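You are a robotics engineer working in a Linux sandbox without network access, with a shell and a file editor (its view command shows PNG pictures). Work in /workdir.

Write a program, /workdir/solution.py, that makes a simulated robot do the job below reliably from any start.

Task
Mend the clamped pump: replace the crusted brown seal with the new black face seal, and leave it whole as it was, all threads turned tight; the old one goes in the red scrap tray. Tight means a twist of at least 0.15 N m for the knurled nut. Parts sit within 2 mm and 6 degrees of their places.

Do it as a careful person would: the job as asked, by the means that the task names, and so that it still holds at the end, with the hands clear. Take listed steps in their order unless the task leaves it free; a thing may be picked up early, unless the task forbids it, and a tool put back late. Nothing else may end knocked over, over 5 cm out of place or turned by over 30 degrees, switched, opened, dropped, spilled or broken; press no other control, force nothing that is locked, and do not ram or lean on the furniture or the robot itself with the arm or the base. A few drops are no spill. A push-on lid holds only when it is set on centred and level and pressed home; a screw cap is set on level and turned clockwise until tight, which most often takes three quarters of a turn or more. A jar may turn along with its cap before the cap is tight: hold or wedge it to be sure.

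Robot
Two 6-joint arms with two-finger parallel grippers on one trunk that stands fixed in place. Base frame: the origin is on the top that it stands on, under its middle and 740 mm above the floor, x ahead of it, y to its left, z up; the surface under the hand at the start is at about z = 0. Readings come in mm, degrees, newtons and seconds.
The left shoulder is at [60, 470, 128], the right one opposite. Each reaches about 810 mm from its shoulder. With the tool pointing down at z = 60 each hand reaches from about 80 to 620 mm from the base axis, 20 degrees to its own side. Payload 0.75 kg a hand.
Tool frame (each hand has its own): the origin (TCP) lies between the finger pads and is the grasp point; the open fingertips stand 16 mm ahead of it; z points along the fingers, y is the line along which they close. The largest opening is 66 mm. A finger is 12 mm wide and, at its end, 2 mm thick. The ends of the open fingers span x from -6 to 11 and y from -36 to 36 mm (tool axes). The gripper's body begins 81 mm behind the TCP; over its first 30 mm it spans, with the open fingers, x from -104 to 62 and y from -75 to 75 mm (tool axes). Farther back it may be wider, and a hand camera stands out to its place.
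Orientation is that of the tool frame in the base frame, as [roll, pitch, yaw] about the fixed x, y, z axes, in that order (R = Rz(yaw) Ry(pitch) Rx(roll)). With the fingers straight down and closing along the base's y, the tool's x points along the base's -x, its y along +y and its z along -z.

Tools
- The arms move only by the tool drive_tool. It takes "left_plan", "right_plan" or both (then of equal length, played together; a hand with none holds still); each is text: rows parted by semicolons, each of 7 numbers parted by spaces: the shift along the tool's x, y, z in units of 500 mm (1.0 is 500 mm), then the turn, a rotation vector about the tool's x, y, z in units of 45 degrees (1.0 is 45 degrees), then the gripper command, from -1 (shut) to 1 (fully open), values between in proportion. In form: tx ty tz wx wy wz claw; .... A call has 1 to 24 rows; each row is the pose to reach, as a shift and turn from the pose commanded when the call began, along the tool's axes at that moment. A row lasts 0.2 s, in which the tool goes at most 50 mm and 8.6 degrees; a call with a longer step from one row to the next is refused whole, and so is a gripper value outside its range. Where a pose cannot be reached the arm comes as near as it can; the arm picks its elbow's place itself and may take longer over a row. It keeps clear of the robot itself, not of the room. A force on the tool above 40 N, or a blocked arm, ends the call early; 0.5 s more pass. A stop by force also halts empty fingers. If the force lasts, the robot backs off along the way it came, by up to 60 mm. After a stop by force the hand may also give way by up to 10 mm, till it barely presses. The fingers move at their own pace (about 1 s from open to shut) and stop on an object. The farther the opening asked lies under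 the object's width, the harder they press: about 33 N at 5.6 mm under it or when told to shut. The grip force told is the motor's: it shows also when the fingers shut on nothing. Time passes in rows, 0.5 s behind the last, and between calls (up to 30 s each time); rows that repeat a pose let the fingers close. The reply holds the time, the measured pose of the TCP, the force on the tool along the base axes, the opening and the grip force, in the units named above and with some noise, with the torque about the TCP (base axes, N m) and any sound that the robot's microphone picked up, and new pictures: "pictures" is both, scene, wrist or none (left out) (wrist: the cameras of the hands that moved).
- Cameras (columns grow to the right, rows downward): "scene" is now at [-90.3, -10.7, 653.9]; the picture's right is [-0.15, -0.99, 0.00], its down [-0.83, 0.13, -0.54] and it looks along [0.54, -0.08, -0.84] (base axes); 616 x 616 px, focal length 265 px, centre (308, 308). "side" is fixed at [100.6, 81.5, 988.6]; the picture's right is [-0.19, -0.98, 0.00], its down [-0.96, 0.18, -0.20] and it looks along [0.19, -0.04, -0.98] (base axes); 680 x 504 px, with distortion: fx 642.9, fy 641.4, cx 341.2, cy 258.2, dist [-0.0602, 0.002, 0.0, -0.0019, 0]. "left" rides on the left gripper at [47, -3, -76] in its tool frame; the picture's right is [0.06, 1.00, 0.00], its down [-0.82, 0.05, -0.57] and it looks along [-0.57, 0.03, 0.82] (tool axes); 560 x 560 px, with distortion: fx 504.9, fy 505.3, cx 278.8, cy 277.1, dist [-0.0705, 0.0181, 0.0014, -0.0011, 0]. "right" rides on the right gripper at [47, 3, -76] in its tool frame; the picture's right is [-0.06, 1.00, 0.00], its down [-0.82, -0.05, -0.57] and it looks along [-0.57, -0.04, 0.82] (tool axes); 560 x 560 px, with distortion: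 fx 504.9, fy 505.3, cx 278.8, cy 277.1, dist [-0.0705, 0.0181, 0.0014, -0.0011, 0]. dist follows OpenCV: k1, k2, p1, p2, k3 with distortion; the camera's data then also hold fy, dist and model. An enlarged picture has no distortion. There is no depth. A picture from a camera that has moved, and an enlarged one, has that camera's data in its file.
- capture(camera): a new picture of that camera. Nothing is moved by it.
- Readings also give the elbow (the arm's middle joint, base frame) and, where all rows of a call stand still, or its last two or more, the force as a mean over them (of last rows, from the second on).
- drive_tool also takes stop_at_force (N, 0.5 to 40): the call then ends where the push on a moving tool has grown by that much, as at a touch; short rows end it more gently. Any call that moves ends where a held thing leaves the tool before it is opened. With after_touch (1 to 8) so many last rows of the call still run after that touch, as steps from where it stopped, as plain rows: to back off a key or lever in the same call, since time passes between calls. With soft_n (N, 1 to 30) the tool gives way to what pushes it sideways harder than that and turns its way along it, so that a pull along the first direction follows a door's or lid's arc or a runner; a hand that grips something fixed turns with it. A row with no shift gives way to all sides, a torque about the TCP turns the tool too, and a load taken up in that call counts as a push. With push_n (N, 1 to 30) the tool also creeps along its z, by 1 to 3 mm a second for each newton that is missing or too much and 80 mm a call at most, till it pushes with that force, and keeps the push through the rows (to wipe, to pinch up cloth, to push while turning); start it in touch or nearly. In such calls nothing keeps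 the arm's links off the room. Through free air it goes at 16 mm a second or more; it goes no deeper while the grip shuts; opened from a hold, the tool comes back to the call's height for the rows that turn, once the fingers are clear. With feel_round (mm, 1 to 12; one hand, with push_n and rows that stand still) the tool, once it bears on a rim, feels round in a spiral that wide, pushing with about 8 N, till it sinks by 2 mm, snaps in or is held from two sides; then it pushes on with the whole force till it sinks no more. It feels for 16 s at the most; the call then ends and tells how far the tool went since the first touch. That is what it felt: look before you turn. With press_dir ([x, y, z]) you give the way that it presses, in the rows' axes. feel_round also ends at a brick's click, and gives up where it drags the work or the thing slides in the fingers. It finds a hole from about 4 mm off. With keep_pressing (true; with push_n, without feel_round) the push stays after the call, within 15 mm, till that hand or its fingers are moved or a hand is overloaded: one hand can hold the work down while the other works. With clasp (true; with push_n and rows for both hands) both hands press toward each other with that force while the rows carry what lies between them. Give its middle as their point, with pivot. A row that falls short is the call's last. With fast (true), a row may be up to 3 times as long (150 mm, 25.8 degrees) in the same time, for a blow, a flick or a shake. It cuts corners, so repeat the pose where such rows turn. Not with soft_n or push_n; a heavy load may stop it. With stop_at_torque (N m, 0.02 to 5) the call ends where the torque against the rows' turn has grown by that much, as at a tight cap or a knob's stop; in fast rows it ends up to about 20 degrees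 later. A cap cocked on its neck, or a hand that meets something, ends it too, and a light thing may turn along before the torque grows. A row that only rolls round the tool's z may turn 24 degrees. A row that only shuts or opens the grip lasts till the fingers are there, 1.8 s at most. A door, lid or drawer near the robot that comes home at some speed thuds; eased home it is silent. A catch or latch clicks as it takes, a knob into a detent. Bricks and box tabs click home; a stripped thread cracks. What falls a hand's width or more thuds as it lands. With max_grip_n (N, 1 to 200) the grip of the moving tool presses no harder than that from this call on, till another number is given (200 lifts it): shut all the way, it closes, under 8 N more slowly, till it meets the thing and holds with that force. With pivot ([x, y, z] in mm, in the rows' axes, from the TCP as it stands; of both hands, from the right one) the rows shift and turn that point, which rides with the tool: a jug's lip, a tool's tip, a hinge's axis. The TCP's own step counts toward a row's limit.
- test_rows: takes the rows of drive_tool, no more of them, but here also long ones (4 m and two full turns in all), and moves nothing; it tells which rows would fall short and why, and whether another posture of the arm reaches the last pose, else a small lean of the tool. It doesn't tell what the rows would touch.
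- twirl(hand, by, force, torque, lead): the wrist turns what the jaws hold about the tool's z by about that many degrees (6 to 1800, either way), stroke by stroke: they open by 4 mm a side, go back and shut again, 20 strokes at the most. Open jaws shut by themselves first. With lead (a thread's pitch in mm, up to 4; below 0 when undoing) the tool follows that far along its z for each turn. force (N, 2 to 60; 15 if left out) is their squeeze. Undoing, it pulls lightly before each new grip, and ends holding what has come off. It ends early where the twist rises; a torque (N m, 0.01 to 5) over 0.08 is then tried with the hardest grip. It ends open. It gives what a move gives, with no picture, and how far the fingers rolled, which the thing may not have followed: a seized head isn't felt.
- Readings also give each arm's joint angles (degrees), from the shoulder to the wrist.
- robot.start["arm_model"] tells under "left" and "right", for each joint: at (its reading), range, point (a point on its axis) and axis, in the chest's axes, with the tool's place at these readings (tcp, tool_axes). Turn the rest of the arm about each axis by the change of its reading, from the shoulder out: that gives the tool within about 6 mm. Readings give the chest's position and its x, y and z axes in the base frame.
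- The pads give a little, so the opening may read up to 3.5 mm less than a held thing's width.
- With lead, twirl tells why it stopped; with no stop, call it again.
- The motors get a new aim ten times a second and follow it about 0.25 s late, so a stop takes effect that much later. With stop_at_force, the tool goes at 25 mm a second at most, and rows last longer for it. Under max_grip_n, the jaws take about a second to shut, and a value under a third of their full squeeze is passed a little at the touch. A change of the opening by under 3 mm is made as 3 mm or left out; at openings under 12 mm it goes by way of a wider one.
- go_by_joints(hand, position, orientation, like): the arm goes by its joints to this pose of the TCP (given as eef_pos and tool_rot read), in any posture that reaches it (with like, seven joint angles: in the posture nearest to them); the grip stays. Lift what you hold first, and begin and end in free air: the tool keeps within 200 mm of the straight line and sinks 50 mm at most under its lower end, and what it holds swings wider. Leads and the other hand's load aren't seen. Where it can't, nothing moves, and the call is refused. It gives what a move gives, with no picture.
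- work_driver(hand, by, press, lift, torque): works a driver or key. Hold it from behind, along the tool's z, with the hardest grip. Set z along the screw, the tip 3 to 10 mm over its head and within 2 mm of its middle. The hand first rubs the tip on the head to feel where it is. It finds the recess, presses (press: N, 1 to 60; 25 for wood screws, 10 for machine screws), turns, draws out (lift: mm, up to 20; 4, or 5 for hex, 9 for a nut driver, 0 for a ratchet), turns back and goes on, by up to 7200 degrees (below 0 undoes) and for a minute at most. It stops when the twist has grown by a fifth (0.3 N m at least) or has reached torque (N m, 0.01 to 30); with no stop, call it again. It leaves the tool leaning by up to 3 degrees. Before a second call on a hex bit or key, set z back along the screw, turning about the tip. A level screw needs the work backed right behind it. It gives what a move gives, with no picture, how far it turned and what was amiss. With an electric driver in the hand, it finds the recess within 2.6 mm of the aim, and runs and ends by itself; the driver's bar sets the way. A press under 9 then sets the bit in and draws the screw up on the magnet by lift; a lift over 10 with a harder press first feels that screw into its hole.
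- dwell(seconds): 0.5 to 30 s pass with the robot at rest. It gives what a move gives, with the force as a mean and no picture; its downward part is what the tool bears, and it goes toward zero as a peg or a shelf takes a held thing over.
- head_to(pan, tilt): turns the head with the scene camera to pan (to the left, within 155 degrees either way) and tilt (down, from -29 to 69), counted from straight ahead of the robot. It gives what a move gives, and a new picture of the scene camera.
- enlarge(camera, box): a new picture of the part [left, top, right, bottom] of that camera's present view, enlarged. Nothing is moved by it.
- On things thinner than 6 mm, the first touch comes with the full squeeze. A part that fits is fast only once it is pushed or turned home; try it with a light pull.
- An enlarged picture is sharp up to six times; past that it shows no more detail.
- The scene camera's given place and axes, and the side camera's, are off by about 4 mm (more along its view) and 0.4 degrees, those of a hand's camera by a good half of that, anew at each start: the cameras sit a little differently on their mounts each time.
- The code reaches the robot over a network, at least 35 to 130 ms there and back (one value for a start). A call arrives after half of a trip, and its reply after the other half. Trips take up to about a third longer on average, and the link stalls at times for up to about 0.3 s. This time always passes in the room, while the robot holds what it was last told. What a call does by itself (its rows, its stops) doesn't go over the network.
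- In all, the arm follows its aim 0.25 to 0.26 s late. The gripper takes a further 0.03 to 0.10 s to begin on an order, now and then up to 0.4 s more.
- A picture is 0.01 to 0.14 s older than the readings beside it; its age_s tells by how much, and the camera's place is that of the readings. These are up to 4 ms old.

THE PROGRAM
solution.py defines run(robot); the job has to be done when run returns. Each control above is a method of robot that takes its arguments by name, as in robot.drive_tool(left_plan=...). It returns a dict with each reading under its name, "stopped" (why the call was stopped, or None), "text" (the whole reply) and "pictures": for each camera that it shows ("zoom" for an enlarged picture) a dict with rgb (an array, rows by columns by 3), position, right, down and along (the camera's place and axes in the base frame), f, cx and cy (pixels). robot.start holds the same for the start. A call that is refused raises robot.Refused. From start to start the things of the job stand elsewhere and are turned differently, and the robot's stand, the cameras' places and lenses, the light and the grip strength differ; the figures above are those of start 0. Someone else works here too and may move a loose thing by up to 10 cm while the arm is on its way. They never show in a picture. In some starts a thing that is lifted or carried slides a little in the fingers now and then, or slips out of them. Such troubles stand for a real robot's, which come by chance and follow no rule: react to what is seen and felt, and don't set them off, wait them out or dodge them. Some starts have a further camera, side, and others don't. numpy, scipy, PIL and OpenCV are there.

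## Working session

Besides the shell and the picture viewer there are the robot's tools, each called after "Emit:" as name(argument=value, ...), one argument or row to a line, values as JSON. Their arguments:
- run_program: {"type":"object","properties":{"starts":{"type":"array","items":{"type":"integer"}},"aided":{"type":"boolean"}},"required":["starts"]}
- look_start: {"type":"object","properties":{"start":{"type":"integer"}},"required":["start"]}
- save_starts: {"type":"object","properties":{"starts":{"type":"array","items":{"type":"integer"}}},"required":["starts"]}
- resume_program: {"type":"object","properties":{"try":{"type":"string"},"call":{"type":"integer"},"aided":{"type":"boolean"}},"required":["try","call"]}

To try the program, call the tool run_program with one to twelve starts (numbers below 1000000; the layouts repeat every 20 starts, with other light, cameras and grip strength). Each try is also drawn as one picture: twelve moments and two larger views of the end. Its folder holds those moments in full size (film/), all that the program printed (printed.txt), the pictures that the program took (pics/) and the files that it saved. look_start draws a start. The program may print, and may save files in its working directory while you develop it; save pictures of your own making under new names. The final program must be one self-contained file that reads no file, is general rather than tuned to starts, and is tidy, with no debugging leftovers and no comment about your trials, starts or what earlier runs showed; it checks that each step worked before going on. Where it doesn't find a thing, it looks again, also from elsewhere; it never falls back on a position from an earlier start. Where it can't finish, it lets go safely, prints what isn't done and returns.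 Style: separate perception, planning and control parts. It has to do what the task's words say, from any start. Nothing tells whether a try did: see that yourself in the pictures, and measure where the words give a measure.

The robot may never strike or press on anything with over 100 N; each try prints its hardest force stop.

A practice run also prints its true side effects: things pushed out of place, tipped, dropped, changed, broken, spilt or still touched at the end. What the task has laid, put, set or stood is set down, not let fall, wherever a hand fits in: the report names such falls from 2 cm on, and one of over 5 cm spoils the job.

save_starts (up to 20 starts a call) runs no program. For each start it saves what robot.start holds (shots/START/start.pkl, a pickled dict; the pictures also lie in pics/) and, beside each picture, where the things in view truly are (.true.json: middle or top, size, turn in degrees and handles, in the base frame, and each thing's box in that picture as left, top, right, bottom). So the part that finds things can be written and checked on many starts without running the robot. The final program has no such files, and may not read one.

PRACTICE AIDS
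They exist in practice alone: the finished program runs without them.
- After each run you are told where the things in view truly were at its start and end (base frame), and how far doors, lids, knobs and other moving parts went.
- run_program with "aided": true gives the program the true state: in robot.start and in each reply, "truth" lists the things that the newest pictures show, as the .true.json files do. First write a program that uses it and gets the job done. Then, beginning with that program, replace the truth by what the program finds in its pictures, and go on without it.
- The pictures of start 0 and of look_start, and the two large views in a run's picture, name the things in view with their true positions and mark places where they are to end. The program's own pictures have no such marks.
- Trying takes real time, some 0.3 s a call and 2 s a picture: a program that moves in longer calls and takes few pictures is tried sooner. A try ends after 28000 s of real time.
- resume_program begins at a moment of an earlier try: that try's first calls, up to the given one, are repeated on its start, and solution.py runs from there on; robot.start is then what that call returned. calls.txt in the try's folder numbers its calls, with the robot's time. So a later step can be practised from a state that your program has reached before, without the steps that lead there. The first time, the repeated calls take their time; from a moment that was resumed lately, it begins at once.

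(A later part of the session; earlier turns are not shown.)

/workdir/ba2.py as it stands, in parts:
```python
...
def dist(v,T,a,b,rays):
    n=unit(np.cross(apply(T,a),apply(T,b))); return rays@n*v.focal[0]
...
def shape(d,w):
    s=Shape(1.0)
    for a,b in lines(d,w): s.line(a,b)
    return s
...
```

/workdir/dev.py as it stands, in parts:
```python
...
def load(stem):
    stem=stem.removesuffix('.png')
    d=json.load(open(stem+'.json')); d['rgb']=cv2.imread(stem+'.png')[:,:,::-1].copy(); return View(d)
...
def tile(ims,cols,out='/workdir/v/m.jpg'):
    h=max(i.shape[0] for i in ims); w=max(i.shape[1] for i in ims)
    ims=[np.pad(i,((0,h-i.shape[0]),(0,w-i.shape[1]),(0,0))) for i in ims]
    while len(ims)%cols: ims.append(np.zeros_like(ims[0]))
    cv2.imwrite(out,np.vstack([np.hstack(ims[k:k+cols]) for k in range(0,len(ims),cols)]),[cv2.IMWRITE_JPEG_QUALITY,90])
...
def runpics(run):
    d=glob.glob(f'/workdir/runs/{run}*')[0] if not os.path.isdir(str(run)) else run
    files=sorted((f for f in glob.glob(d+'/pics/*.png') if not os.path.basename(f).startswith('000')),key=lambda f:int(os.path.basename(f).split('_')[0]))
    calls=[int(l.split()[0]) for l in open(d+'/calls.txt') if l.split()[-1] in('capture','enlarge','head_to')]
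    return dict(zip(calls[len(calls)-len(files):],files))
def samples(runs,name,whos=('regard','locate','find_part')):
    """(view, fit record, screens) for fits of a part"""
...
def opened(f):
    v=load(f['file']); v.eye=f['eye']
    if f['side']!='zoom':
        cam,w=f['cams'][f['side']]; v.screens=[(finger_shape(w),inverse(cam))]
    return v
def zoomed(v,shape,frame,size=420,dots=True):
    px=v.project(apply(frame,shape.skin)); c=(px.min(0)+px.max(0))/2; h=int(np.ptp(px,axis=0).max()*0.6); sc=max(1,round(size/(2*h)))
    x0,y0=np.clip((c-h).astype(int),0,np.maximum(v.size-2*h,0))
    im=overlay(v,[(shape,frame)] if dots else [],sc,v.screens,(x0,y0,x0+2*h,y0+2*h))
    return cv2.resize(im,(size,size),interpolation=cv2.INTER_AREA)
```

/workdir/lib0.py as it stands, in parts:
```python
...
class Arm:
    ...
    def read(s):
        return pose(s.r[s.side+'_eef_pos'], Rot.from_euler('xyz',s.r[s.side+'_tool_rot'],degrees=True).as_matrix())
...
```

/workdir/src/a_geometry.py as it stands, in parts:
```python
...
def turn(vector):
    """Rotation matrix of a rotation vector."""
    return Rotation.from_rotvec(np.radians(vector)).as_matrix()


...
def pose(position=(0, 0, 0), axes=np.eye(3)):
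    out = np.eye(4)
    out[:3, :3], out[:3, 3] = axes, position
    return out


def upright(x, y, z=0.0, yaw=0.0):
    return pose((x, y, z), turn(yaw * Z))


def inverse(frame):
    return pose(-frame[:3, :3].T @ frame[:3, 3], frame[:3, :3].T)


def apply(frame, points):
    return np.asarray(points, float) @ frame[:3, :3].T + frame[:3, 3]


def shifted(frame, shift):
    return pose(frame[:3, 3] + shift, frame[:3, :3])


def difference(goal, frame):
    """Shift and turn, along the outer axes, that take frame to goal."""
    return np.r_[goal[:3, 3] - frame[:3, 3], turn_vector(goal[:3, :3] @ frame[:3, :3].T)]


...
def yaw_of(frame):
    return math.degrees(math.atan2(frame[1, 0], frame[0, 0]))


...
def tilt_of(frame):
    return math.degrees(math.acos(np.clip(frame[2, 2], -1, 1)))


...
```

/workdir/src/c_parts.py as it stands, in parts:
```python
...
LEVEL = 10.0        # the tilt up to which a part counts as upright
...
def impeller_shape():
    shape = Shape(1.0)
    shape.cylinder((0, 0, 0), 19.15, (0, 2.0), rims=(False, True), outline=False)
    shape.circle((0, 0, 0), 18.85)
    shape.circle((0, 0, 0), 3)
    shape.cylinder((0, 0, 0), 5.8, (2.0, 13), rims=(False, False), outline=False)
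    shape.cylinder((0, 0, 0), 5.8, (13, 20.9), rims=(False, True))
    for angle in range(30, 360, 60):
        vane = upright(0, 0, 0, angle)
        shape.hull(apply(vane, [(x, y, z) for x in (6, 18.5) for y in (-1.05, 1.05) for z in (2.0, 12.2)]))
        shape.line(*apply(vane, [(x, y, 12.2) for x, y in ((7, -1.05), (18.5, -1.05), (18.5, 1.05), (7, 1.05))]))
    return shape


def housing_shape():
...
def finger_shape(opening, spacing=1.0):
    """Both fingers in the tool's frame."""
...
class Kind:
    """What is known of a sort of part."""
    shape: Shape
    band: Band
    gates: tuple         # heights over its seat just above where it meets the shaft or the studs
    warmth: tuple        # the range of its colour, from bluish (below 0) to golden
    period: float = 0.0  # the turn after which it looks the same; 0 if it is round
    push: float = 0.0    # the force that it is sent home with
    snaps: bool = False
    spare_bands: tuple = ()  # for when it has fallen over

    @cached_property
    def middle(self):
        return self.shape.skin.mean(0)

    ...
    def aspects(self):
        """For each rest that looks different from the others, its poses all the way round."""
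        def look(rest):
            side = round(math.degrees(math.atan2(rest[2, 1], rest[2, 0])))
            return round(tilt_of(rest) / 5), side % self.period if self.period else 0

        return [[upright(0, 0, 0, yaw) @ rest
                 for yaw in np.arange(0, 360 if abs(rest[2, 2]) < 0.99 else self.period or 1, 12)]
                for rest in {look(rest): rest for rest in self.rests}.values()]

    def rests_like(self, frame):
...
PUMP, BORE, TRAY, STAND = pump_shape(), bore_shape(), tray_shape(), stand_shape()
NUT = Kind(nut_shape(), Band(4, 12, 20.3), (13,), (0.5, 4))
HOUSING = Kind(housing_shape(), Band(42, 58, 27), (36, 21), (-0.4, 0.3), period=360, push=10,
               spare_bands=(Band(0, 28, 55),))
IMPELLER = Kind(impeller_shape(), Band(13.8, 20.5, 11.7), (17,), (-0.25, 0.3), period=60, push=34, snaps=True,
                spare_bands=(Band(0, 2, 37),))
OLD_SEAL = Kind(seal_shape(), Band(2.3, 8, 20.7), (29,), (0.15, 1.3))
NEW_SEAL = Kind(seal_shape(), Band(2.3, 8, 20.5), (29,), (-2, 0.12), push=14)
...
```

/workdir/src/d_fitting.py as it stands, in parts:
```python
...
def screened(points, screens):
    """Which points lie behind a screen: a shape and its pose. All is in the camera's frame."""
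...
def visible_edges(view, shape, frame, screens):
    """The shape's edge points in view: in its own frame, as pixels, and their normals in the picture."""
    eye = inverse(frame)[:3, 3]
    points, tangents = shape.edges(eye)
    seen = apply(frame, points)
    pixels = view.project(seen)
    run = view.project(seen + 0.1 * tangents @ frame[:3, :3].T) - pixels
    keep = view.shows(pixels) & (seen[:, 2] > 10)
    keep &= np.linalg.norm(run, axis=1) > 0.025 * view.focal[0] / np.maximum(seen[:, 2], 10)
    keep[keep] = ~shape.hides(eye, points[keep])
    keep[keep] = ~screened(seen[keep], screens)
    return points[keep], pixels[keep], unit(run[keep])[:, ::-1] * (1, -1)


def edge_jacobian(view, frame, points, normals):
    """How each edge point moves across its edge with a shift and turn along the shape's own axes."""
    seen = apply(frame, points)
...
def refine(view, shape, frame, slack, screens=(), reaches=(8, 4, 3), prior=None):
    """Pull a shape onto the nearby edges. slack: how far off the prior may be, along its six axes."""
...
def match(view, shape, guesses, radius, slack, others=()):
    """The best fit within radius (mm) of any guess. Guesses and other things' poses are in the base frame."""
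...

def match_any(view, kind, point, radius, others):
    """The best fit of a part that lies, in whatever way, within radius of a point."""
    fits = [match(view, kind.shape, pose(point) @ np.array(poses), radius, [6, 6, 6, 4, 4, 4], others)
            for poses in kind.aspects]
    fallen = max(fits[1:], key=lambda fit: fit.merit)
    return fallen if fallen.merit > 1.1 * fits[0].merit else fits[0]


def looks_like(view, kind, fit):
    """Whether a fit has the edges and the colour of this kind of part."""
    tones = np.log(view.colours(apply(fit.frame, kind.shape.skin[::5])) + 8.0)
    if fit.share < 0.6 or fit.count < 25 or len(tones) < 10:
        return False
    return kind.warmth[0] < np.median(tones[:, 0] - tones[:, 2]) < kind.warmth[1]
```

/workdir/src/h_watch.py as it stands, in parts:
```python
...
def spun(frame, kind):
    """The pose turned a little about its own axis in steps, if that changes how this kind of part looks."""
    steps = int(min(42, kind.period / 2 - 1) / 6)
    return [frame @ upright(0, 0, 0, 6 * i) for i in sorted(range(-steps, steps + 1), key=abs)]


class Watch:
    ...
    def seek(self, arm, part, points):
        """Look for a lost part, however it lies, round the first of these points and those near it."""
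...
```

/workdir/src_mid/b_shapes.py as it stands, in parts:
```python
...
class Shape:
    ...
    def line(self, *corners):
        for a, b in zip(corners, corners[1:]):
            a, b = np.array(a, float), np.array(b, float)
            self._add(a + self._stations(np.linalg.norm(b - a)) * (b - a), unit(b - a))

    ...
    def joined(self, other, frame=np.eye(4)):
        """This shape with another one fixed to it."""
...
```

```bash
cd /workdir && cat > t13.py <<'E'
from dev import *
from j_job import *
K={'nut':NUT,'housing':HOUSING,'impeller':IMPELLER,'old':OLD_SEAL,'new':NEW_SEAL}
def cases(runs):
    for d in sorted(sum([glob.glob('runs/'+a+'*') for a in runs],[])):
        start,log=pickle.load(open(d+'/log.pkl','rb')); P=runpics(d)
        F=[f for f in pickle.load(open(d+'/fits.pkl','rb')) if f['who']=='match_any']
        notes={int(l.split()[0]):l for l in open(d+'/notes.txt') if '  seek ' in l}
        for n in sorted({f['n'] for f in F}):
            fs=[f for f in F if f['n']==n]; kind=K[fs[0]['name']]; na=len(kind.aspects)
            pts=[f['guess'][:3,3]-kind.aspects[0][0][:3,3] for f in fs if tilt_of(f['guess'])<1]
            if n not in P: continue
            yield dict(d=d,n=n,kind=kind,name=fs[0]['name'],pts=pts,f=fs[0],fs=fs,file=P[n],truth=log[n-1][2].get('truth') or [],note=notes.get(n,''),side=log[n-1][1]['camera'])
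if __name__=='__main__':
    for c in cases(sys.argv[1:]):
        if c['name'] in('new','old') and 'tilt 0' in c['note']: continue
        key={'nut':'nut','housing':'housing','impeller':'impeller','old':'crusted','new':'face seal'}[c['name']]
        print(c['d'][5:],c['n'],c['note'].split('seek')[1].strip()[:90] if c['note'] else '', '| true',[(t['centre'],t['tilt']) for t in c['truth'] if key in t['name']], 'best',round(max(c['fs'],key=lambda f:f['share']*f['count'])['share'],2))
E
python3 t13.py 026 027 | cut -c1-200; python3 - <<'E'
import pickle
s,l=pickle.load(open('/workdir/runs/027_start74/log.pkl','rb'))
print({t['name'] for n,k,r in l for t in r.get('truth') or []})
E
```

```text
026_start63 307 housing [238.05  71.5    0.  ] 6 found [235.71  61.86  28.29] tilt 0 mounted False | true [([223.0, 58.0, 31.0], 0)] best 0.78
026_start64 210 right nut [288.61 -98.86   5.3 ] 13 NOT FOUND | true [([196.0, 62.0, 6.0], 0), ([285.0, -96.0, 123.0], 0)] best 0.64
026_start64 213 right nut [ 385.81 -122.99    0.  ] 7 NOT FOUND | true [([196.0, 62.0, 6.0], 0), ([285.0, -96.0, 123.0], 0)] best 0.14
026_start64 224 right nut [ 527.69 -606.77    0.  ] 2 NOT FOUND | true [([196.0, 62.0, 6.0], 0), ([285.0, -96.0, 123.0], 0)] best 0.28
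026_start64 228 right nut [288.61 -98.86   5.3 ] 13 NOT FOUND | true [([196.0, 62.0, 6.0], 0), ([285.0, -96.0, 123.0], 0)] best 0.59
026_start64 231 right nut [ 385.99 -122.84    0.  ] 7 NOT FOUND | true [([196.0, 62.0, 6.0], 0), ([285.0, -96.0, 123.0], 0)] best 0.51
026_start64 244 right nut [ 524.41 -608.17    0.  ] 2 NOT FOUND | true [([196.0, 62.0, 6.0], 0), ([285.0, -96.0, 123.0], 0)] best 0.64
026_start64 249 right nut [537.22 605.65   0.  ] 2 NOT FOUND | true [([196.0, 62.0, 6.0], 0), ([285.0, -96.0, 123.0], 0)] best 0.09
026_start64 254 right nut [288.61 -98.86   5.3 ] 13 NOT FOUND | true [([196.0, 62.0, 6.0], 0), ([285.0, -96.0, 123.0], 0)] best 0.75
026_start64 258 right nut [ 386.   -122.69    0.  ] 7 NOT FOUND | true [([196.0, 62.0, 6.0], 0), ([285.0, -96.0, 123.0], 0)] best 0.31
026_start64 270 right nut [ 528.32 -607.04    0.  ] 2 NOT FOUND | true [([196.0, 62.0, 6.0], 0), ([285.0, -96.0, 123.0], 0)] best 0.31
026_start64 276 right nut [540.04 607.46   0.  ] 2 NOT FOUND | true [([196.0, 62.0, 6.0], 0), ([285.0, -96.0, 123.0], 0)] best 0.1
026_start64 282 right nut [288.61 -98.86   5.3 ] 13 NOT FOUND | true [([196.0, 62.0, 6.0], 0), ([285.0, -96.0, 123.0], 0)] best 0.63
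026_start64 286 right nut [ 385.81 -122.99    0.  ] 7 NOT FOUND | true [([196.0, 62.0, 6.0], 0), ([285.0, -96.0, 123.0], 0)] best 0.46
026_start64 298 right nut [ 524.87 -606.9     0.  ] 2 NOT FOUND | true [([196.0, 62.0, 6.0], 0), ([285.0, -96.0, 123.0], 0)] best 0.62
026_start64 303 right nut [529.28 606.52   0.  ] 2 NOT FOUND | true [([196.0, 62.0, 6.0], 0), ([285.0, -96.0, 123.0], 0)] best 0.05
026_start64 308 right nut [288.61 -98.86   5.3 ] 13 NOT FOUND | true [([196.0, 62.0, 6.0], 0), ([285.0, -96.0, 123.0], 0)] best 0.48
026_start64 312 right nut [ 386.   -122.69    0.  ] 7 NOT FOUND | true [([196.0, 62.0, 6.0], 0), ([285.0, -96.0, 123.0], 0)] best 0.5
026_start71 391 impeller [335.9   53.77  86.41] 15 found [335.88  53.36  91.64] tilt 0 mounted True | true [([335.0, 50.0, 96.0], 0)] best 0.86
026_start71 404 impeller [335.95  53.35  86.19] 14 found [335.64  53.29  91.65] tilt 0 mounted True | true [([335.0, 50.0, 96.0], 0)] best 0.88
026_start71 417 impeller [335.95  53.35  86.37] 14 found [336.1   52.57  92.44] tilt 0 mounted True | true [([335.0, 50.0, 96.0], 0)] best 0.9
026_start71 432 impeller [335.95  53.35  86.36] 14 found [335.89  53.15  91.7 ] tilt 0 mounted True | true [([335.0, 50.0, 96.0], 0)] best 0.87
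026_start71 447 impeller [335.95  53.35  86.4 ] 14 found [335.83  52.97  91.92] tilt 0 mounted True | true [([335.0, 50.0, 96.0], 0)] best 0.88
027_start64 334 impeller [ 212.43 -147.7     0.  ] 7 found [ 209.99 -149.67    5.42] tilt 0 mounted False | true [([205.0, -147.0, 10.0], 0)] best 0.93
027_start64 347 impeller [207.88 -94.69   0.  ] 8 found [205.48 -98.12   5.42] tilt 0 mounted False | true [([201.0, -95.0, 10.0], 0)] best 0.9
027_start64 569 right nut [ 322.59 -178.65    0.  ] 4 found [ 321.73 -177.19    6.21] tilt 0 mounted False | true [([285.0, -4.0, 119.0], 0), ([316.0, -176.0, 6.0], 0)] best 0.76
027_start71 245 impeller [261.08 177.85   0.  ] 6 found [262.23 179.12   5.42] tilt 0 mounted False | true [([260.0, 174.0, 10.0], 0)] best 0.88
027_start71 471 housing [153.4  -33.79   0.  ] 8 found [155.2  -30.23  32.27] tilt 90 mounted False | true [([158.0, -35.0, 40.0], 90)] best 0.71
027_start71 504 housing [  84.97 -128.06    0.  ] 8 found [  79.42 -118.76   28.29] tilt 0 mounted False | true [([82.0, -117.0, 31.0], 0)] best 0.79
027_start73 226 impeller [199.77 158.07   0.  ] 8 found [200.6  160.72   5.42] tilt 0 mounted False | true [([197.0, 160.0, 10.0], 0)] best 0.95
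027_start73 420 left nut [299.95 200.17   0.  ] 4 found [299.69 199.27   6.21] tilt 0 mounted False | true [([296.0, 201.0, 6.0], 0), ([196.0, -58.0, 6.0], 0)] best 0.84
027_start74 176 right nut [130.25  58.18 112.  ] 7 found [129.81  58.19 124.11] tilt 0 mounted True | true [([82.0, 275.0, 6.0], 0), ([135.0, 54.0, 123.0], 0)] best 0.88
027_start74 377 impeller [240.86 287.92   0.  ] 6 found [239.63 288.47   5.42] tilt 0 mounted False | true [([244.0, 284.0, 10.0], 0)] best 0.7
027_start74 422 impeller [130.36 104.18  86.  ] 12 NOT FOUND | true [([126.0, 113.0, 95.0], 65)] best 0.63
027_start74 425 impeller [165.4  122.16   5.3 ] 16 NOT FOUND | true [([126.0, 113.0, 95.0], 65)] best 0.54
027_start74 430 impeller [120.  106.    5.3] 14 found [124.65  66.29  24.13] tilt 93 mounted False | true [([126.0, 113.0, 95.0], 65)] best 0.37
027_start75 295 new seal [230.62 109.15   0.  ] 8 found [227.23 109.52   8.27] tilt 168 mounted False | true [([225.0, 114.0, 8.0], 162)] best 0.74
027_start75 308 new seal [227.23 109.52   0.  ] 7 found [228.78 112.07   6.68] tilt 180 mounted False | true [([225.0, 114.0, 8.0], 162)] best 0.67
027_start75 360 new seal [238.89 208.     0.  ] 4 found [239.97 207.77   7.53] tilt 174 mounted False | true [([239.0, 211.0, 6.0], 180)] best 0.92
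027_start75 371 new seal [239.97 207.77   0.  ] 4 found [240.55 207.36   6.68] tilt 180 mounted False | true [([239.0, 211.0, 6.0], 180)] best 0.95
027_start75 384 new seal [240.55 207.36   0.  ] 4 found [240.72 207.71   7.51] tilt 174 mounted False | true [([239.0, 211.0, 6.0], 180)] best 0.94
027_start75 414 new seal [222.97 258.83   0.  ] 4 NOT FOUND | true [([222.0, 260.0, 10.0], 90)] best 0.48
027_start75 417 new seal [274. 260.   0.] 4 found [223.01 256.21  11.  ] tilt 90 mounted False | true [([222.0, 260.0, 10.0], 90)] best 0.67
027_start75 681 right nut [286.91  50.31 112.  ] 9 found [288.4   50.17 123.31] tilt 0 mounted True | true [([285.0, 146.0, 119.0], 0), ([285.0, 54.0, 123.0], 0)] best 0.92
027_start76 221 housing [132.97 148.82   0.  ] 10 found [120.2  155.1   28.29] tilt 0 mounted False | true [([113.0, 162.0, 31.0], 0)] best 0.87
027_start76 326 impeller [187.06  -1.02  86.  ] 13 NOT FOUND | true [([194.0, -13.0, 94.0], 65)] best 0.58
027_start76 329 impeller [237.4  -17.88   5.3 ] 13 found [214.77  17.51  22.99] tilt 103 mounted False | true [([194.0, -13.0, 94.0], 65)] best 0.93
027_start77 157 right nut [235.85  56.38 112.  ] 7 found [235.08  55.94 122.21] tilt 0 mounted True | true [([299.0, 238.0, 6.0], 0), ([235.0, 54.0, 123.0], 0)] best 0.9
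027_start77 303 new seal [427.96  61.12   0.  ] 8 found [423.93  62.43  10.65] tilt 122 mounted False | true [([419.0, 60.0, 11.0], 37)] best 0.71
027_start77 463 left nut [286.58 196.32   0.  ] 7 found [284.96 194.11   6.21] tilt 0 mounted False | true [([284.0, 193.0, 6.0], 0), ([179.0, -23.0, 6.0], 0)] best 0.94
027_start78 110 left nut [135.35  -5.67 112.  ] 7 found [135.48  -6.18 124.57] tilt 0 mounted True | true [([135.0, -4.0, 123.0], 0), ([135.0, -96.0, 118.0], 0)] best 0.93
027_start78 422 impeller [243.31  39.03   0.  ] 5 found [242.08  39.63   5.42] tilt 0 mounted False | true [([241.0, 40.0, 10.0], 0)] best 0.93
027_start78 520 left nut [172.26  44.35   0.  ] 8 found [170.64  44.62   6.21] tilt 0 mounted False | true [([171.0, 46.0, 6.0], 0), ([199.0, -299.0, 6.0], 0)] best 0.91
027_start79 216 housing [169.36  95.26  87.71] 11 NOT FOUND | true [([77.0, 163.0, 23.0], 134)] best 0.58
027_start79 220 housing [212.35 110.89   5.3 ] 16 NOT FOUND | true [([77.0, 163.0, 23.0], 134)] best 0.46
027_start79 225 housing [ 77.96 155.77   0.  ] 6 found [ 77.4  167.73  30.25] tilt 134 mounted False | true [([77.0, 163.0, 23.0], 134)] best 0.66
027_start79 254 housing [268.68 368.29   0.  ] 7 found [259.81 363.52  40.35] tilt 90 mounted False | true [([249.0, 365.0, 35.0], 90)] best 0.78
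027_start79 285 housing [100.96 253.69   0.  ] 8 found [138.84 269.61  28.29] tilt 0 mounted False | true [([115.0, 267.0, 31.0], 0)] best 0.82
027_start79 307 impeller [103.29  89.84   0.  ] 8 found [101.01  90.76  15.68] tilt 141 mounted False | true [([94.0, 86.0, 11.0], 144)] best 0.74
027_start79 337 impeller [123.63 -38.43   0.  ] 4 found [124.17 -35.25  17.69] tilt 103 mounted False | true [([113.0, -36.0, 17.0], 100)] best 0.71
027_start79 367 impeller [120.24 -33.64   0.  ] 4 NOT FOUND | true [([115.0, -35.0, 17.0], 100)] best 0.53
027_start79 371 impeller [ 88.09 279.19   0.  ] 2 NOT FOUND | true [([115.0, -35.0, 17.0], 100)] best 0.35
027_start79 376 impeller [ 54. -26.   0.] 8 found [ 11.87 -40.52  18.83] tilt 93 mounted False | true [([115.0, -35.0, 17.0], 100)] best 0.66
027_start80 363 housing [339.51   5.07  74.  ] 15 NOT FOUND | true [([229.0, -13.0, 38.0], 119)] best 0.48
027_start80 367 housing [246.61 -32.66   0.  ] 6 found [235.78 -15.82  32.38] tilt 121 mounted False | true [([229.0, -13.0, 38.0], 119)] best 0.61
027_start80 394 housing [230.32 -13.72   0.  ] 8 found [240.48 -15.96  32.32] tilt 121 mounted False | true [([237.0, -13.0, 38.0], 120)] best 0.84
027_start80 424 housing [182.82  95.62   0.  ] 7 found [183.27 101.5   32.2 ] tilt 90 mounted False | true [([174.0, 100.0, 40.0], 90)] best 0.65
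027_start80 459 housing [ 95.99 190.79   0.  ] 6 NOT FOUND | true [([96.0, 251.0, 31.0], 0)] best 0.25
027_start80 462 housing [ 98. 238.   0.] 6 NOT FOUND | true [([96.0, 251.0, 31.0], 0)] best 0.53
027_start80 466 housing [-56. 194.   0.] 10 NOT FOUND | true [([96.0, 251.0, 31.0], 0)] best 0.5
027_start80 469 housing [-56. 260.   0.] 10 found [-108.92  277.35   32.32] tilt 121 mounted False | true [([96.0, 251.0, 31.0], 0)] best 0.62
027_start80 487 housing [103.26 254.86   0.  ] 6 found [108.6  261.58  28.29] tilt 0 mounted False | true [([96.0, 251.0, 31.0], 0)] best 0.66
027_start80 649 right nut [260.63 -28.23   0.  ] 8 found [262.27 -28.32   6.21] tilt 0 mounted False | true [([335.0, 46.0, 119.0], 0), ([257.0, -33.0, 6.0], 0)] best 0.85
027_start81 212 right nut [324.45 -96.11 112.  ] 8 NOT FOUND | true [([230.0, 44.0, 6.0], 0), ([204.0, -173.0, 6.0], 0)] best 0.43
027_start81 215 right nut [ 408.3  -111.15    0.  ] 7 NOT FOUND | true [([230.0, 44.0, 6.0], 0), ([204.0, -173.0, 6.0], 0)] best 0.5
027_start81 219 right nut [ 195.54 -172.67    0.  ] 3 found [ 194.82 -175.48    6.21] tilt 0 mounted False | true [([230.0, 44.0, 6.0], 0), ([204.0, -173.0, 6.0], 0)] best 0.81
027_start81 428 housing [324.56 -50.11  74.  ] 16 NOT FOUND | true [([76.0, 44.0, 34.0], 58)] best 0.4
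027_start81 432 housing [75.22 28.64  0.  ] 3 found [71.71 38.56 36.56] tilt 57 mounted False | true [([76.0, 44.0, 34.0], 58)] best 0.83
027_start81 463 housing [ 56.65 146.67   0.  ] 7 found [ 89.99 155.73  28.29] tilt 0 mounted False | true [([82.0, 159.0, 31.0], 0)] best 0.86
027_start82 178 right nut [287.6   49.53 112.  ] 9 NOT FOUND | true [([278.0, 265.0, 6.0], 0), ([264.0, 11.0, 6.0], 0)] best 0.47
027_start82 192 right nut [268.63   8.28   0.  ] 8 found [268.05   5.49   6.21] tilt 0 mounted False | true [([278.0, 265.0, 6.0], 0), ([264.0, 11.0, 6.0], 0)] best 0.82
027_start82 544 right nut [261.2    4.19   0.  ] 9 found [270.29   7.14   6.21] tilt 0 mounted False | true [([285.0, 146.0, 119.0], 0), ([267.0, 12.0, 6.0], 0)] best 0.75
{'pump housing', 'knurled nut', 'scrap', 'red scrap tray', 'black face seal', 'leaflet', 'hose clip', 'pipe elbow', 'crusted brown seal', 'parts bin', 'pump impeller'}
```

```bash
cd /workdir && cat > pics.py <<'E'
import sys; from dev import *
ims=[]
for a in sys.argv[1:]:
    r,c=a.split(':'); im=cv2.imread(runpics(r)[int(c)]); im=cv2.resize(im,None,fx=500/max(im.shape),fy=500/max(im.shape),interpolation=cv2.INTER_AREA); cv2.putText(im,a,(5,20),0,0.6,(0,0,255),2); ims.append(im)
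tile(ims,min(3,len(ims)))
E
python3 pics.py 027_start74:422 027_start76:326 027_start76:329 027_start80:462 027_start79:367 027_start75:414
```

```text
(no output)
```

View /workdir/v/m.jpg

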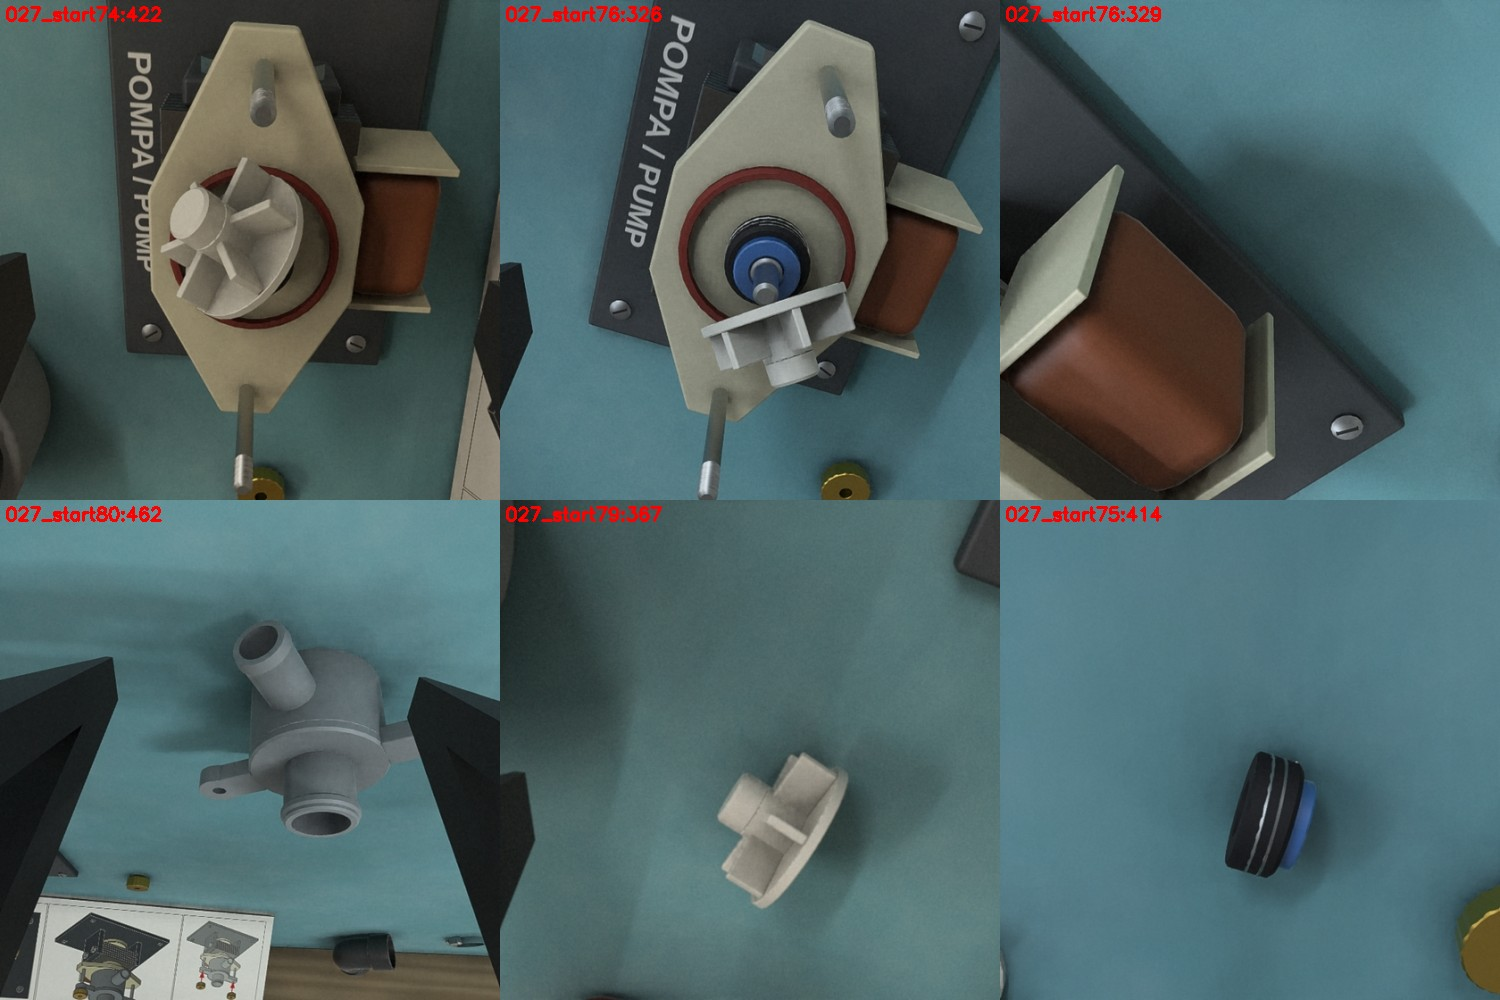

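```bash
cd /workdir && nproc && cat > t14.py <<'E'
import os; os.environ['OMP_NUM_THREADS']='1'; os.environ['OPENBLAS_NUM_THREADS']='1'
from t13 import *
from multiprocessing import Pool
cv2.setNumThreads(1)
KEY={'nut':'nut','housing':'housing','impeller':'impeller','old':'crusted','new':'face seal'}
KS=[NUT,NUT,HOUSING,IMPELLER,OLD_SEAL,NEW_SEAL]
C=[c for c in cases(['025','026','027']) if not(c['name'] in('new','old') and 'tilt 0' in c['note'] and c['n']%4)]
def one(i):
    c=C[i]; f=c['f']; v=load(c['file']); v.eye=f['eye']; cam,w=f['cams'][c['side']]; v.screens=[(finger_shape(w),inverse(cam))]
    kind=c['kind']; others=[(PUMP,f['pump']),(STAND,np.eye(4))]+[(k.shape,fr) for k,(n,m,l,fr) in zip(KS,f['state']) if not l]
    t=time.time(); fits=find_any(v,kind,c['pts'],others); out=[]
    for fit in fits[:2]:
        fr=v.eye@fit.frame; mid=apply(fr,kind.middle)
        ts=[t for t in c['truth'] if KEY[c['name']] in t['name']]
        tr=min(ts,key=lambda t:math.dist(t['centre'],mid)) if ts else dict(centre=[1e3]*3,tilt=0)
        ok=math.dist(tr['centre'],mid)<(32 if kind is HOUSING else 17) and abs(tr['tilt']-tilt_of(fr))<14
        whole=len(visible_edges(v,kind.shape,fit.frame,())[0])
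        out.append((ok,round(fit.share,2),fit.count,round(fit.count/max(whole,1),2),looks_like(v,kind,fit),round(tilt_of(fr)),tr['tilt'],round(math.dist(tr['centre'],mid)),round(yaw_of(fr)),tr.get('yaw'),fit.frame))
    near=[t for t in c['truth'] if KEY[c['name']] in t['name'] and min(math.dist(t['centre'],p+kind.middle[2]*Z) for p in c['pts'])<35]
    return c['d'][5:],c['n'],c['name'],bool(near),out,round(time.time()-t,1)
if __name__=='__main__':
    R=Pool().map(one,range(len(C)),1); pickle.dump(R,open('v/seek.pkl','wb'))
    for d,n,name,near,out,t in R:
        o=out[0] if out else None
        flag='good' if o and o[0] and o[4] else 'FALSE' if o and o[4] else 'MISS' if near else 'none'
        if flag!='none' and not(flag=='good' and o[1]>0.8): print(flag,d,n,name,o and o[:10],t)
    print(len(R),np.mean([r[-1] for r in R]))
E
python3 - <<'E'
import re
p='/workdir/src/d_fitting.py'; s=open(p).read()
a=s.index('def match_any'); b=s.index('def looks_like')
s=s[:a]+'''def polished(view, kind, fit, others):
    """The best fit that small steps in distance and attitude lead to from a rough one."""
    for _ in range(4):
        frame = view.eye @ fit.frame
        middle = apply(frame, kind.middle)
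        guesses = [pose(middle + farther * (middle - view.eye[:3, 3]), turn(swing)) @ shifted(frame, -middle)
                   for farther in (0, -0.06, 0.06) for swing in (0 * X, *11 * np.eye(3), *-11 * np.eye(3))]
        if kind.period == 360:
            guesses += [guess @ upright(0, 0, 0, 180) for guess in guesses]
        better = match(view, kind.shape, guesses, 6, [6, 6, 6, 6, 6, 6], others)
        if better.merit < 1.02 * fit.merit:
            break
        fit = better
    return fit


def find_any(view, kind, points, others):
    """Fits of a part that lies, in whatever way, near one of these points; the best first."""
    def rank(fit):
        return -fit.merit * (1.1 if tilt_of(view.eye @ fit.frame) < LEVEL else 1)

    fits = [match(view, kind.shape, pose(point) @ np.array(poses), 22, [6, 6, 6, 4, 4, 4], others)
            for point in points for poses in kind.aspects]
    return sorted((polished(view, kind, fit, others) for fit in sorted(fits, key=rank)[:5]), key=rank)


'''+s[b:]
open(p,'w').write(s)
p='/workdir/src/c_parts.py'; s=open(p).read()
s=s.replace('''        """For each rest that looks different from the others, its poses all the way round."""
''','''        """For each way of resting or leaning that looks different from the others, its poses all the way round."""
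''')
s=s.replace('''        return [[upright(0, 0, 0, yaw) @ rest
                 for yaw in np.arange(0, 360 if abs(rest[2, 2]) < 0.99 else self.period or 1, 12)]
                for rest in {look(rest): rest for rest in self.rests}.values()]
''','''        leans = [turn(tilt * X) @ turn(spin * Z) for tilt in (30, 60) for spin in range(0, self.period or 1, 30)]
        leans = [pose(self.middle[2] * Z - axes @ self.middle, axes) for axes in leans if self.period < 360]
        return [[upright(0, 0, 0, yaw) @ rest
                 for yaw in np.arange(0, 360 if abs(rest[2, 2]) < 0.99 else self.period or 1, 12)]
                for rest in {look(rest): rest for rest in self.rests + leans}.values()]
''').replace("period: float = 0.0  #","period: int = 0      #")
open(p,'w').write(s)
E
time python3 t14.py
```

```text
2
Still running in the background as job /tmp/bash_jobs.1000/424e1856748e (pid 7220).
```

```bash
cat /tmp/bash_jobs.1000/424e1856748e/stdout /tmp/bash_jobs.1000/424e1856748e/stderr | sed 's/np.True_/T/g; s/np.False_/F/g; s/np.float64//g'
```

```text
2
good 026_start63 307 housing (True, (0.78), 389, 0.78, T, 0, 0, 14, -15, -105.0) 19.4
good 027_start71 504 housing (True, (0.79), 311, 0.73, T, 0, 0, 3, -120, 150.0) 30.5
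FALSE 027_start74 430 impeller (False, (0.81), 184, 0.81, T, 71, 65, 86, 89, -116.0) 18.2
good 027_start75 414 new (True, (0.65), 126, 0.64, T, 83, 90, 17, 110, -74.0) 4.5
good 027_start75 417 new (True, (0.67), 113, 0.66, T, 90, 90, 5, -73, -74.0) 3.8
good 027_start76 326 impeller (True, (0.69), 159, 0.67, T, 62, 65, 14, 39, -99.0) 13.4
good 027_start79 225 housing (True, (0.69), 186, 0.67, T, 133, 134, 6, 166, -120.0) 29.2
good 027_start79 254 housing (True, (0.78), 338, 0.78, T, 90, 90, 12, -56, -57.0) 21.5
good 027_start79 307 impeller (True, (0.76), 204, 0.76, T, 144, 144, 9, 152, 1.0) 13.4
good 027_start79 337 impeller (True, (0.74), 167, 0.74, T, 102, 100, 12, 80, -87.0) 5.2
good 027_start79 367 impeller (True, (0.63), 162, 0.63, T, 108, 100, 13, 106, -86.0) 5.8
FALSE 027_start79 376 impeller (False, (0.62), 102, 0.44, T, 98, 100, 78, 131, -86.0) 14.5
good 027_start80 367 housing (True, (0.73), 209, 0.68, T, 119, 119, 9, -99, -9.0) 20.7
good 027_start80 424 housing (True, (0.65), 257, 0.65, T, 90, 90, 13, 8, 9.0) 31.4
MISS 027_start80 459 housing (False, (0.37), 83, 0.29, False, 145, 0, 11, -79, -60.0) 23.1
FALSE 027_start80 469 housing (False, (0.63), 148, 0.69, T, 120, 0, 207, -46, -60.0) 52.4
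good 027_start82 544 nut (True, (0.77), 106, 0.78, T, 3, 0, 6, 0, -35.0) 3.4
88 13.488636363636363

real	10m4.885s
user	19m31.871s
sys	0m0.502s
```

```bash
cd /workdir && cat > t15.py <<'E'
from t14 import *
R=pickle.load(open('v/seek.pkl','rb')); ims=[]
for a in sys.argv[1:]:
    r,n=a.split(':')
    for c,res in zip(C,R):
        if c['d'].endswith(r) and c['n']==int(n):
            v=load(c['file']); cam,w=c['f']['cams'][c['side']]; v.screens=[(finger_shape(w),inverse(cam))]
            im=zoomed(v,c['kind'].shape,res[4][0][-1]); im=cv2.resize(im,(450,450)); cv2.putText(im,a,(5,20),0,0.6,(0,0,255),2); ims.append(im)
            print(a,(c['f']['eye']@res[4][0][-1])[:3,3],c['f']['eye'][:3,3])
tile(ims,4)
E
python3 t15.py 74:430 79:376 80:469 75:414 76:326 79:367 80:424 79:225
```

```text
74:430 [ 73.1  102.42  22.33] [ 20.47 103.02 171.65]
79:376 [52.18  1.88 28.99] [ 32.33 -31.53 188.43]
80:469 [-108.26  250.83   39.41] [-25.17 325.47 173.78]
75:414 [220.02 248.58  -4.25] [184.61 320.65 176.37]
76:326 [193.55 -12.26  77.98] [166.99  70.61 258.96]
79:367 [129.9  -41.61  12.67] [ 89.94  61.98 165.  ]
80:424 [189.69  73.9   27.47] [ 57.96  26.8  128.59]
79:225 [ 85.41 151.39  48.74] [-60.67 187.88 131.17]
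```

View /workdir/v/m.jpg

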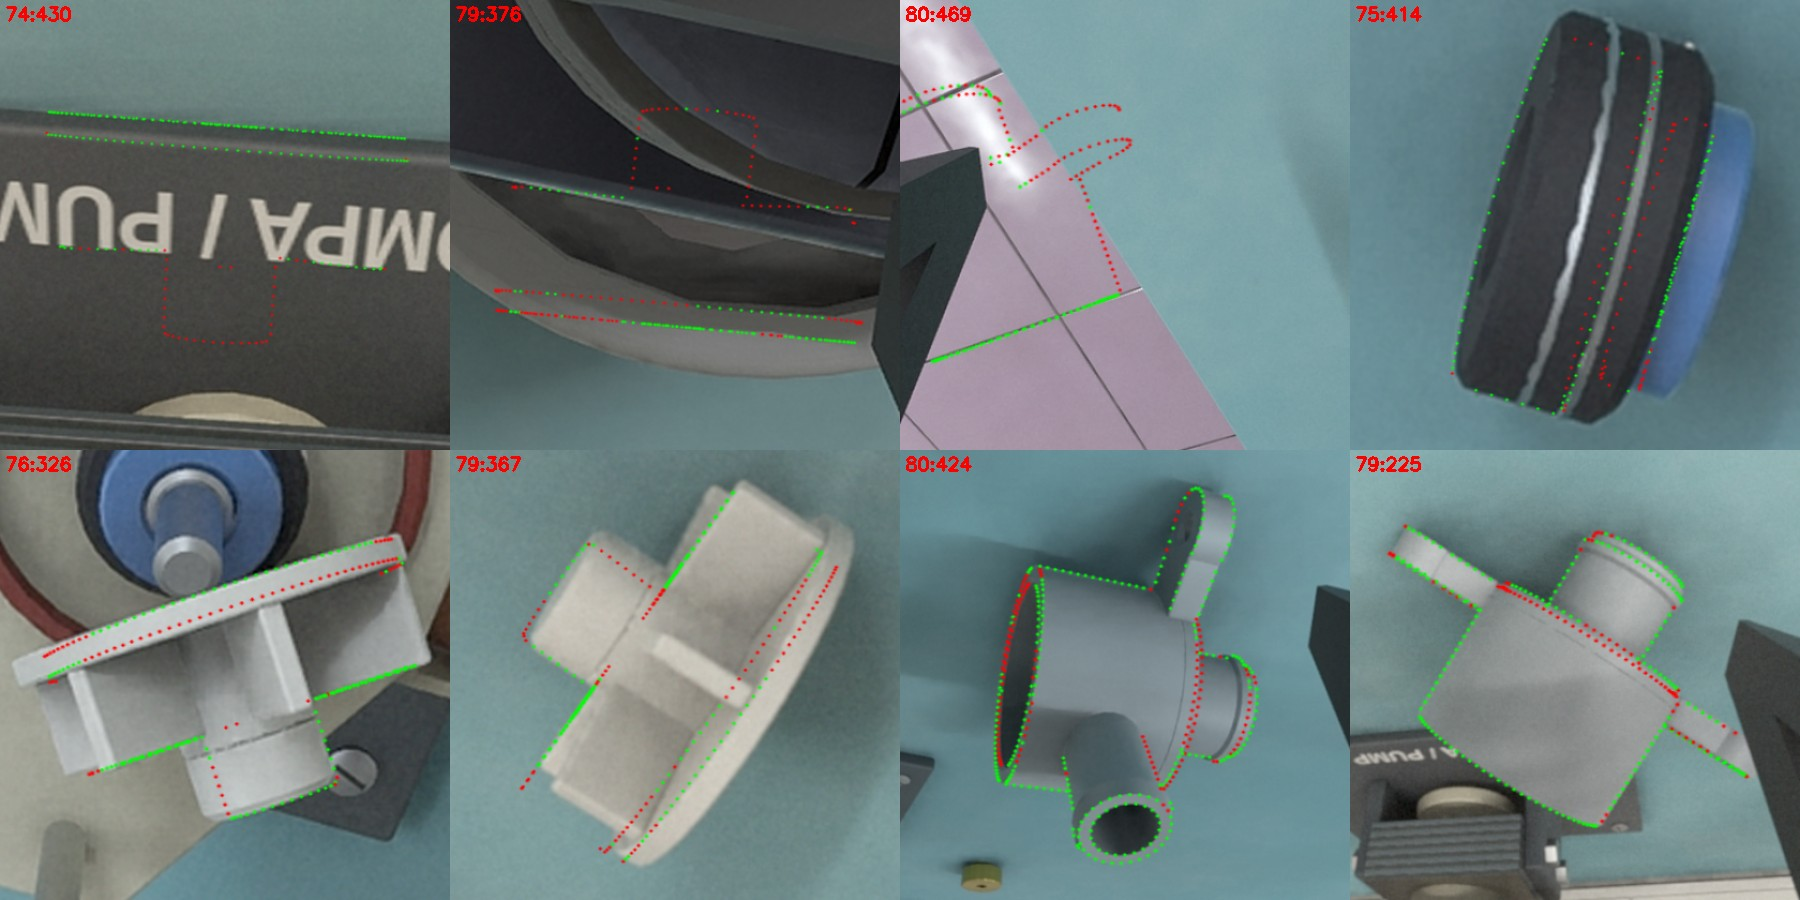

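```bash
cd /workdir && python3 - <<'E'
p='/workdir/src/d_fitting.py'; s=open(p).read()
s=s.replace('''    keep[keep] = ~screened(seen[keep], screens)
    return''','''    keep[keep] = ~screened(seen[keep], screens)
    keep = np.flatnonzero(keep)
    if len(keep):  # edges that fall together in the picture count once
        cells = np.rint(pixels[keep] * seen[keep, 2].mean() / (0.7 * shape.spacing * view.focal[0]))
        keep = keep[np.unique(cells @ (1, 1j), return_index=True)[1]]
    return''')
open(p,'w').write(s)
p='/workdir/src/c_parts.py'; s=open(p).read()
s=s.replace('''        shape.line(*apply(vane, [(x, y, 12.2) for x, y in ((7, -1.05), (18.5, -1.05), (18.5, 1.05), (7, 1.05))]))
''','''        shape.line(*apply(vane, [(x, y, 12.2) for x, y in ((7, -1.05), (18.5, -1.05), (18.5, 1.05), (7, 1.05))]))
        for y in (-1.05, 1.05):
            shape.line(*apply(vane, [(18.5, y, 4), (18.5, y, 11)]))
''')
open(p,'w').write(s)
E
cat > t16.py <<'E'
import os; os.environ['OMP_NUM_THREADS']='1'
from dev import *
from j_job import *
K={'nut':NUT.shape,'housing':HOUSING.shape,'impeller':IMPELLER.shape,'old':OLD_SEAL.shape,'new':NEW_SEAL.shape,'open':PUMP.joined(BORE),'body':PUMP.joined(HOUSING.shape,upright(0,0,74))}
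KS=[NUT,NUT,HOUSING,IMPELLER,OLD_SEAL,NEW_SEAL]
for name,sh in K.items():
  for who in ('regard','locate','fix'):
    S=[f for f in samples(['026'],name,(who,)) if f['share']>0.55]
    if who=='fix': S=[f for f in S if not any(not m and not l and fr[2,3]>50 for n,m,l,fr in f['state']) and len(f['screens'])==1]
    S=S[::max(1,len(S)//25)]; out=[]
    for f in S:
        v=opened(f); back=inverse(v.eye)
        sc=v.screens+([(PUMP,back@f['pump'])] if who=='locate' else [])
        if who!='regard': sc+=[(k.shape,back@fr) for k,(n,m,l,fr),ft in zip(KS,f['state'],f['fitted']) if not l and math.dist(fr[:3,3],(v.eye@f['frame'])[:3,3])>5 and not(k is HOUSING and name=='body')]
        g=refine(v,sh,f['frame'],[4,4,4,1.5,1.5,4],sc)
        d=difference(g.frame,f['frame']); out.append((g.share-f['share'],g.share,g.count/f['count'],g.count,np.linalg.norm(d[:3]),np.linalg.norm(d[3:])))
    if out: o=np.array(out); print(name,who,len(o),'dshare',o[:,0].mean().round(3),o[:,0].min().round(2),'minshare',o[:,1].min().round(2),'count',o[:,2].mean().round(2),o[:,3].min(),'mm',np.median(o[:,4]).round(2),o[:,4].max().round(2),'deg',np.median(o[:,5]).round(2))
E
time python3 t16.py
```

```text
nut regard 26 dshare 0.0 -0.02 minshare 0.79 count 1.0 71.0 mm 0.06 0.33 deg 0.16
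nut locate 26 dshare 0.015 -0.05 minshare 0.81 count 0.93 99.0 mm 0.09 0.27 deg 0.27
housing regard 33 dshare 0.0 -0.02 minshare 0.77 count 0.88 170.0 mm 0.02 0.07 deg 0.02
housing locate 32 dshare 0.005 -0.01 minshare 0.74 count 0.84 184.0 mm 0.04 0.16 deg 0.03
impeller regard 26 dshare -0.005 -0.05 minshare 0.75 count 1.1 143.0 mm 0.12 2.32 deg 0.15
impeller locate 26 dshare 0.013 -0.03 minshare 0.57 count 1.04 159.0 mm 0.03 0.45 deg 0.06
old regard 22 dshare 0.005 -0.02 minshare 0.67 count 0.92 101.0 mm 0.1 0.31 deg 0.4
old locate 35 dshare -0.001 -0.04 minshare 0.63 count 0.9 124.0 mm 0.08 0.28 deg 0.22
new regard 48 dshare 0.004 -0.04 minshare 0.66 count 0.91 103.0 mm 0.11 0.73 deg 0.34
new locate 33 dshare -0.006 -0.03 minshare 0.74 count 0.88 144.0 mm 0.08 0.49 deg 0.22
open fix 32 dshare 0.002 -0.01 minshare 0.77 count 0.94 35.0 mm 0.02 0.49 deg 0.01
body fix 27 dshare 0.007 -0.02 minshare 0.7 count 0.89 125.0 mm 0.06 0.21 deg 0.02
real	0m16.965s
user	0m14.837s
sys	0m0.489s
```

```bash
cd /workdir && cat > t17.py <<'E'
from dev import *
from j_job import *
ims=[]
for f in samples(['027_start74','026_start60','026_start71','027_start71'],'impeller',('regard',)):
    v=opened(f); g=match(v,IMPELLER.shape,spun(v.eye@f['frame'],IMPELLER),4,[1.5,1.5,1.5,.6,.6,3]); g2=polished(v,IMPELLER,g,())
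    d=difference(g.frame,f['frame']); d2=difference(g2.frame,f['frame'])
    if np.linalg.norm(d2[:3])>0.7:
        print(f['run'][-11:],f['n'],round(f['share'],2),round(g.share,2),d,round(g2.share,2),d2)
        if f['n'] in(402,395) or len(ims)<2: ims+=[cv2.resize(zoomed(v,IMPELLER.shape,x),(450,450)) for x in(f['frame'],g2.frame)]
tile(ims[:8],4)
E
python3 t17.py; sed -i "s/^def one(i):/if len(sys.argv)>1 and __name__=='__main__': C=[c for c in C if c['name'] in sys.argv[1:] or str(c['n']) in sys.argv[1:]]\ndef one(i):/" t14.py; time python3 t14.py impeller 414 417 469 459 462 424 225 463 295 308 303| sed 's/np.True_/T/g; s/np.False_/F/g; s/np.float64//g'
```

```text
027_start71 341 0.82 0.8 [-0.01 -0.07  0.18  0.11  0.15 -0.12] 0.8 [ 0.05 -1.21  1.92  3.22  0.27 -0.3 ]
027_start74 392 0.8 0.73 [-0.04 -0.02 -0.19  0.24  0.07  0.13] 0.74 [-0.47  0.56 -2.63 -4.51 -1.29 -0.34]
FALSE 027_start74 425 impeller (False, (0.6), 112, 0.58, T, 73, 65, 89, -91, -116.0) 20.2
FALSE 027_start75 414 new (False, (0.66), 92, 0.67, T, 88, 90, 33, -73, -74.0) 4.6
good 027_start75 417 new (True, (0.67), 97, 0.68, T, 91, 90, 5, -75, -74.0) 3.9
good 027_start76 326 impeller (True, (0.71), 146, 0.7, T, 64, 65, 8, 54, -99.0) 15.2
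good 027_start79 225 housing (True, (0.72), 166, 0.71, T, 133, 134, 6, 162, -120.0) 31.7
good 027_start79 307 impeller (True, (0.75), 215, 0.76, T, 144, 144, 9, 152, 1.0) 15.4
good 027_start79 337 impeller (True, (0.75), 166, 0.75, T, 102, 100, 13, 82, -87.0) 6.8
good 027_start79 367 impeller (True, (0.62), 157, 0.63, T, 100, 100, 9, 83, -86.0) 6.5
FALSE 027_start79 376 impeller (False, (0.71), 64, 0.31, T, 99, 100, 86, 105, -86.0) 15.4
good 027_start80 424 housing (True, (0.69), 239, 0.7, T, 90, 90, 13, 8, 9.0) 32.0
MISS 027_start80 459 housing (False, (0.27), 67, 0.22, False, 155, 0, 19, 136, -60.0) 23.1
35 15.088571428571429
real	4m34.724s
user	8m44.056s
sys	0m0.339s
```

```bash
cd /workdir && sed -i 's/for c,res in zip(C,R):/for c,res in [(c,x) for c in C for x in R if x[0]==c["d"][5:] and x[1]==c["n"]]:/' t15.py && python3 t15.py 74:425 75:414 75:417 76:326 79:367 79:376 79:337 79:307
```

```text
74:425 [193.59 123.72  30.72] [241.51 124.24 183.98]
75:414 [223.19 242.3  -17.73] [184.61 320.65 176.37]
75:417 [217.66 254.53   7.17] [252.69 330.1  175.14]
76:326 [190.88 -10.    83.94] [166.99  70.61 258.96]
79:367 [129.6  -36.4   16.71] [ 89.94  61.98 165.  ]
79:376 [53.87 18.55  3.64] [ 32.33 -31.53 188.43]
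79:337 [129.64 -35.68  13.32] [  75.87 -119.65  162.96]
79:307 [103.67  92.59  17.29] [ 15.98 137.39 163.73]
```

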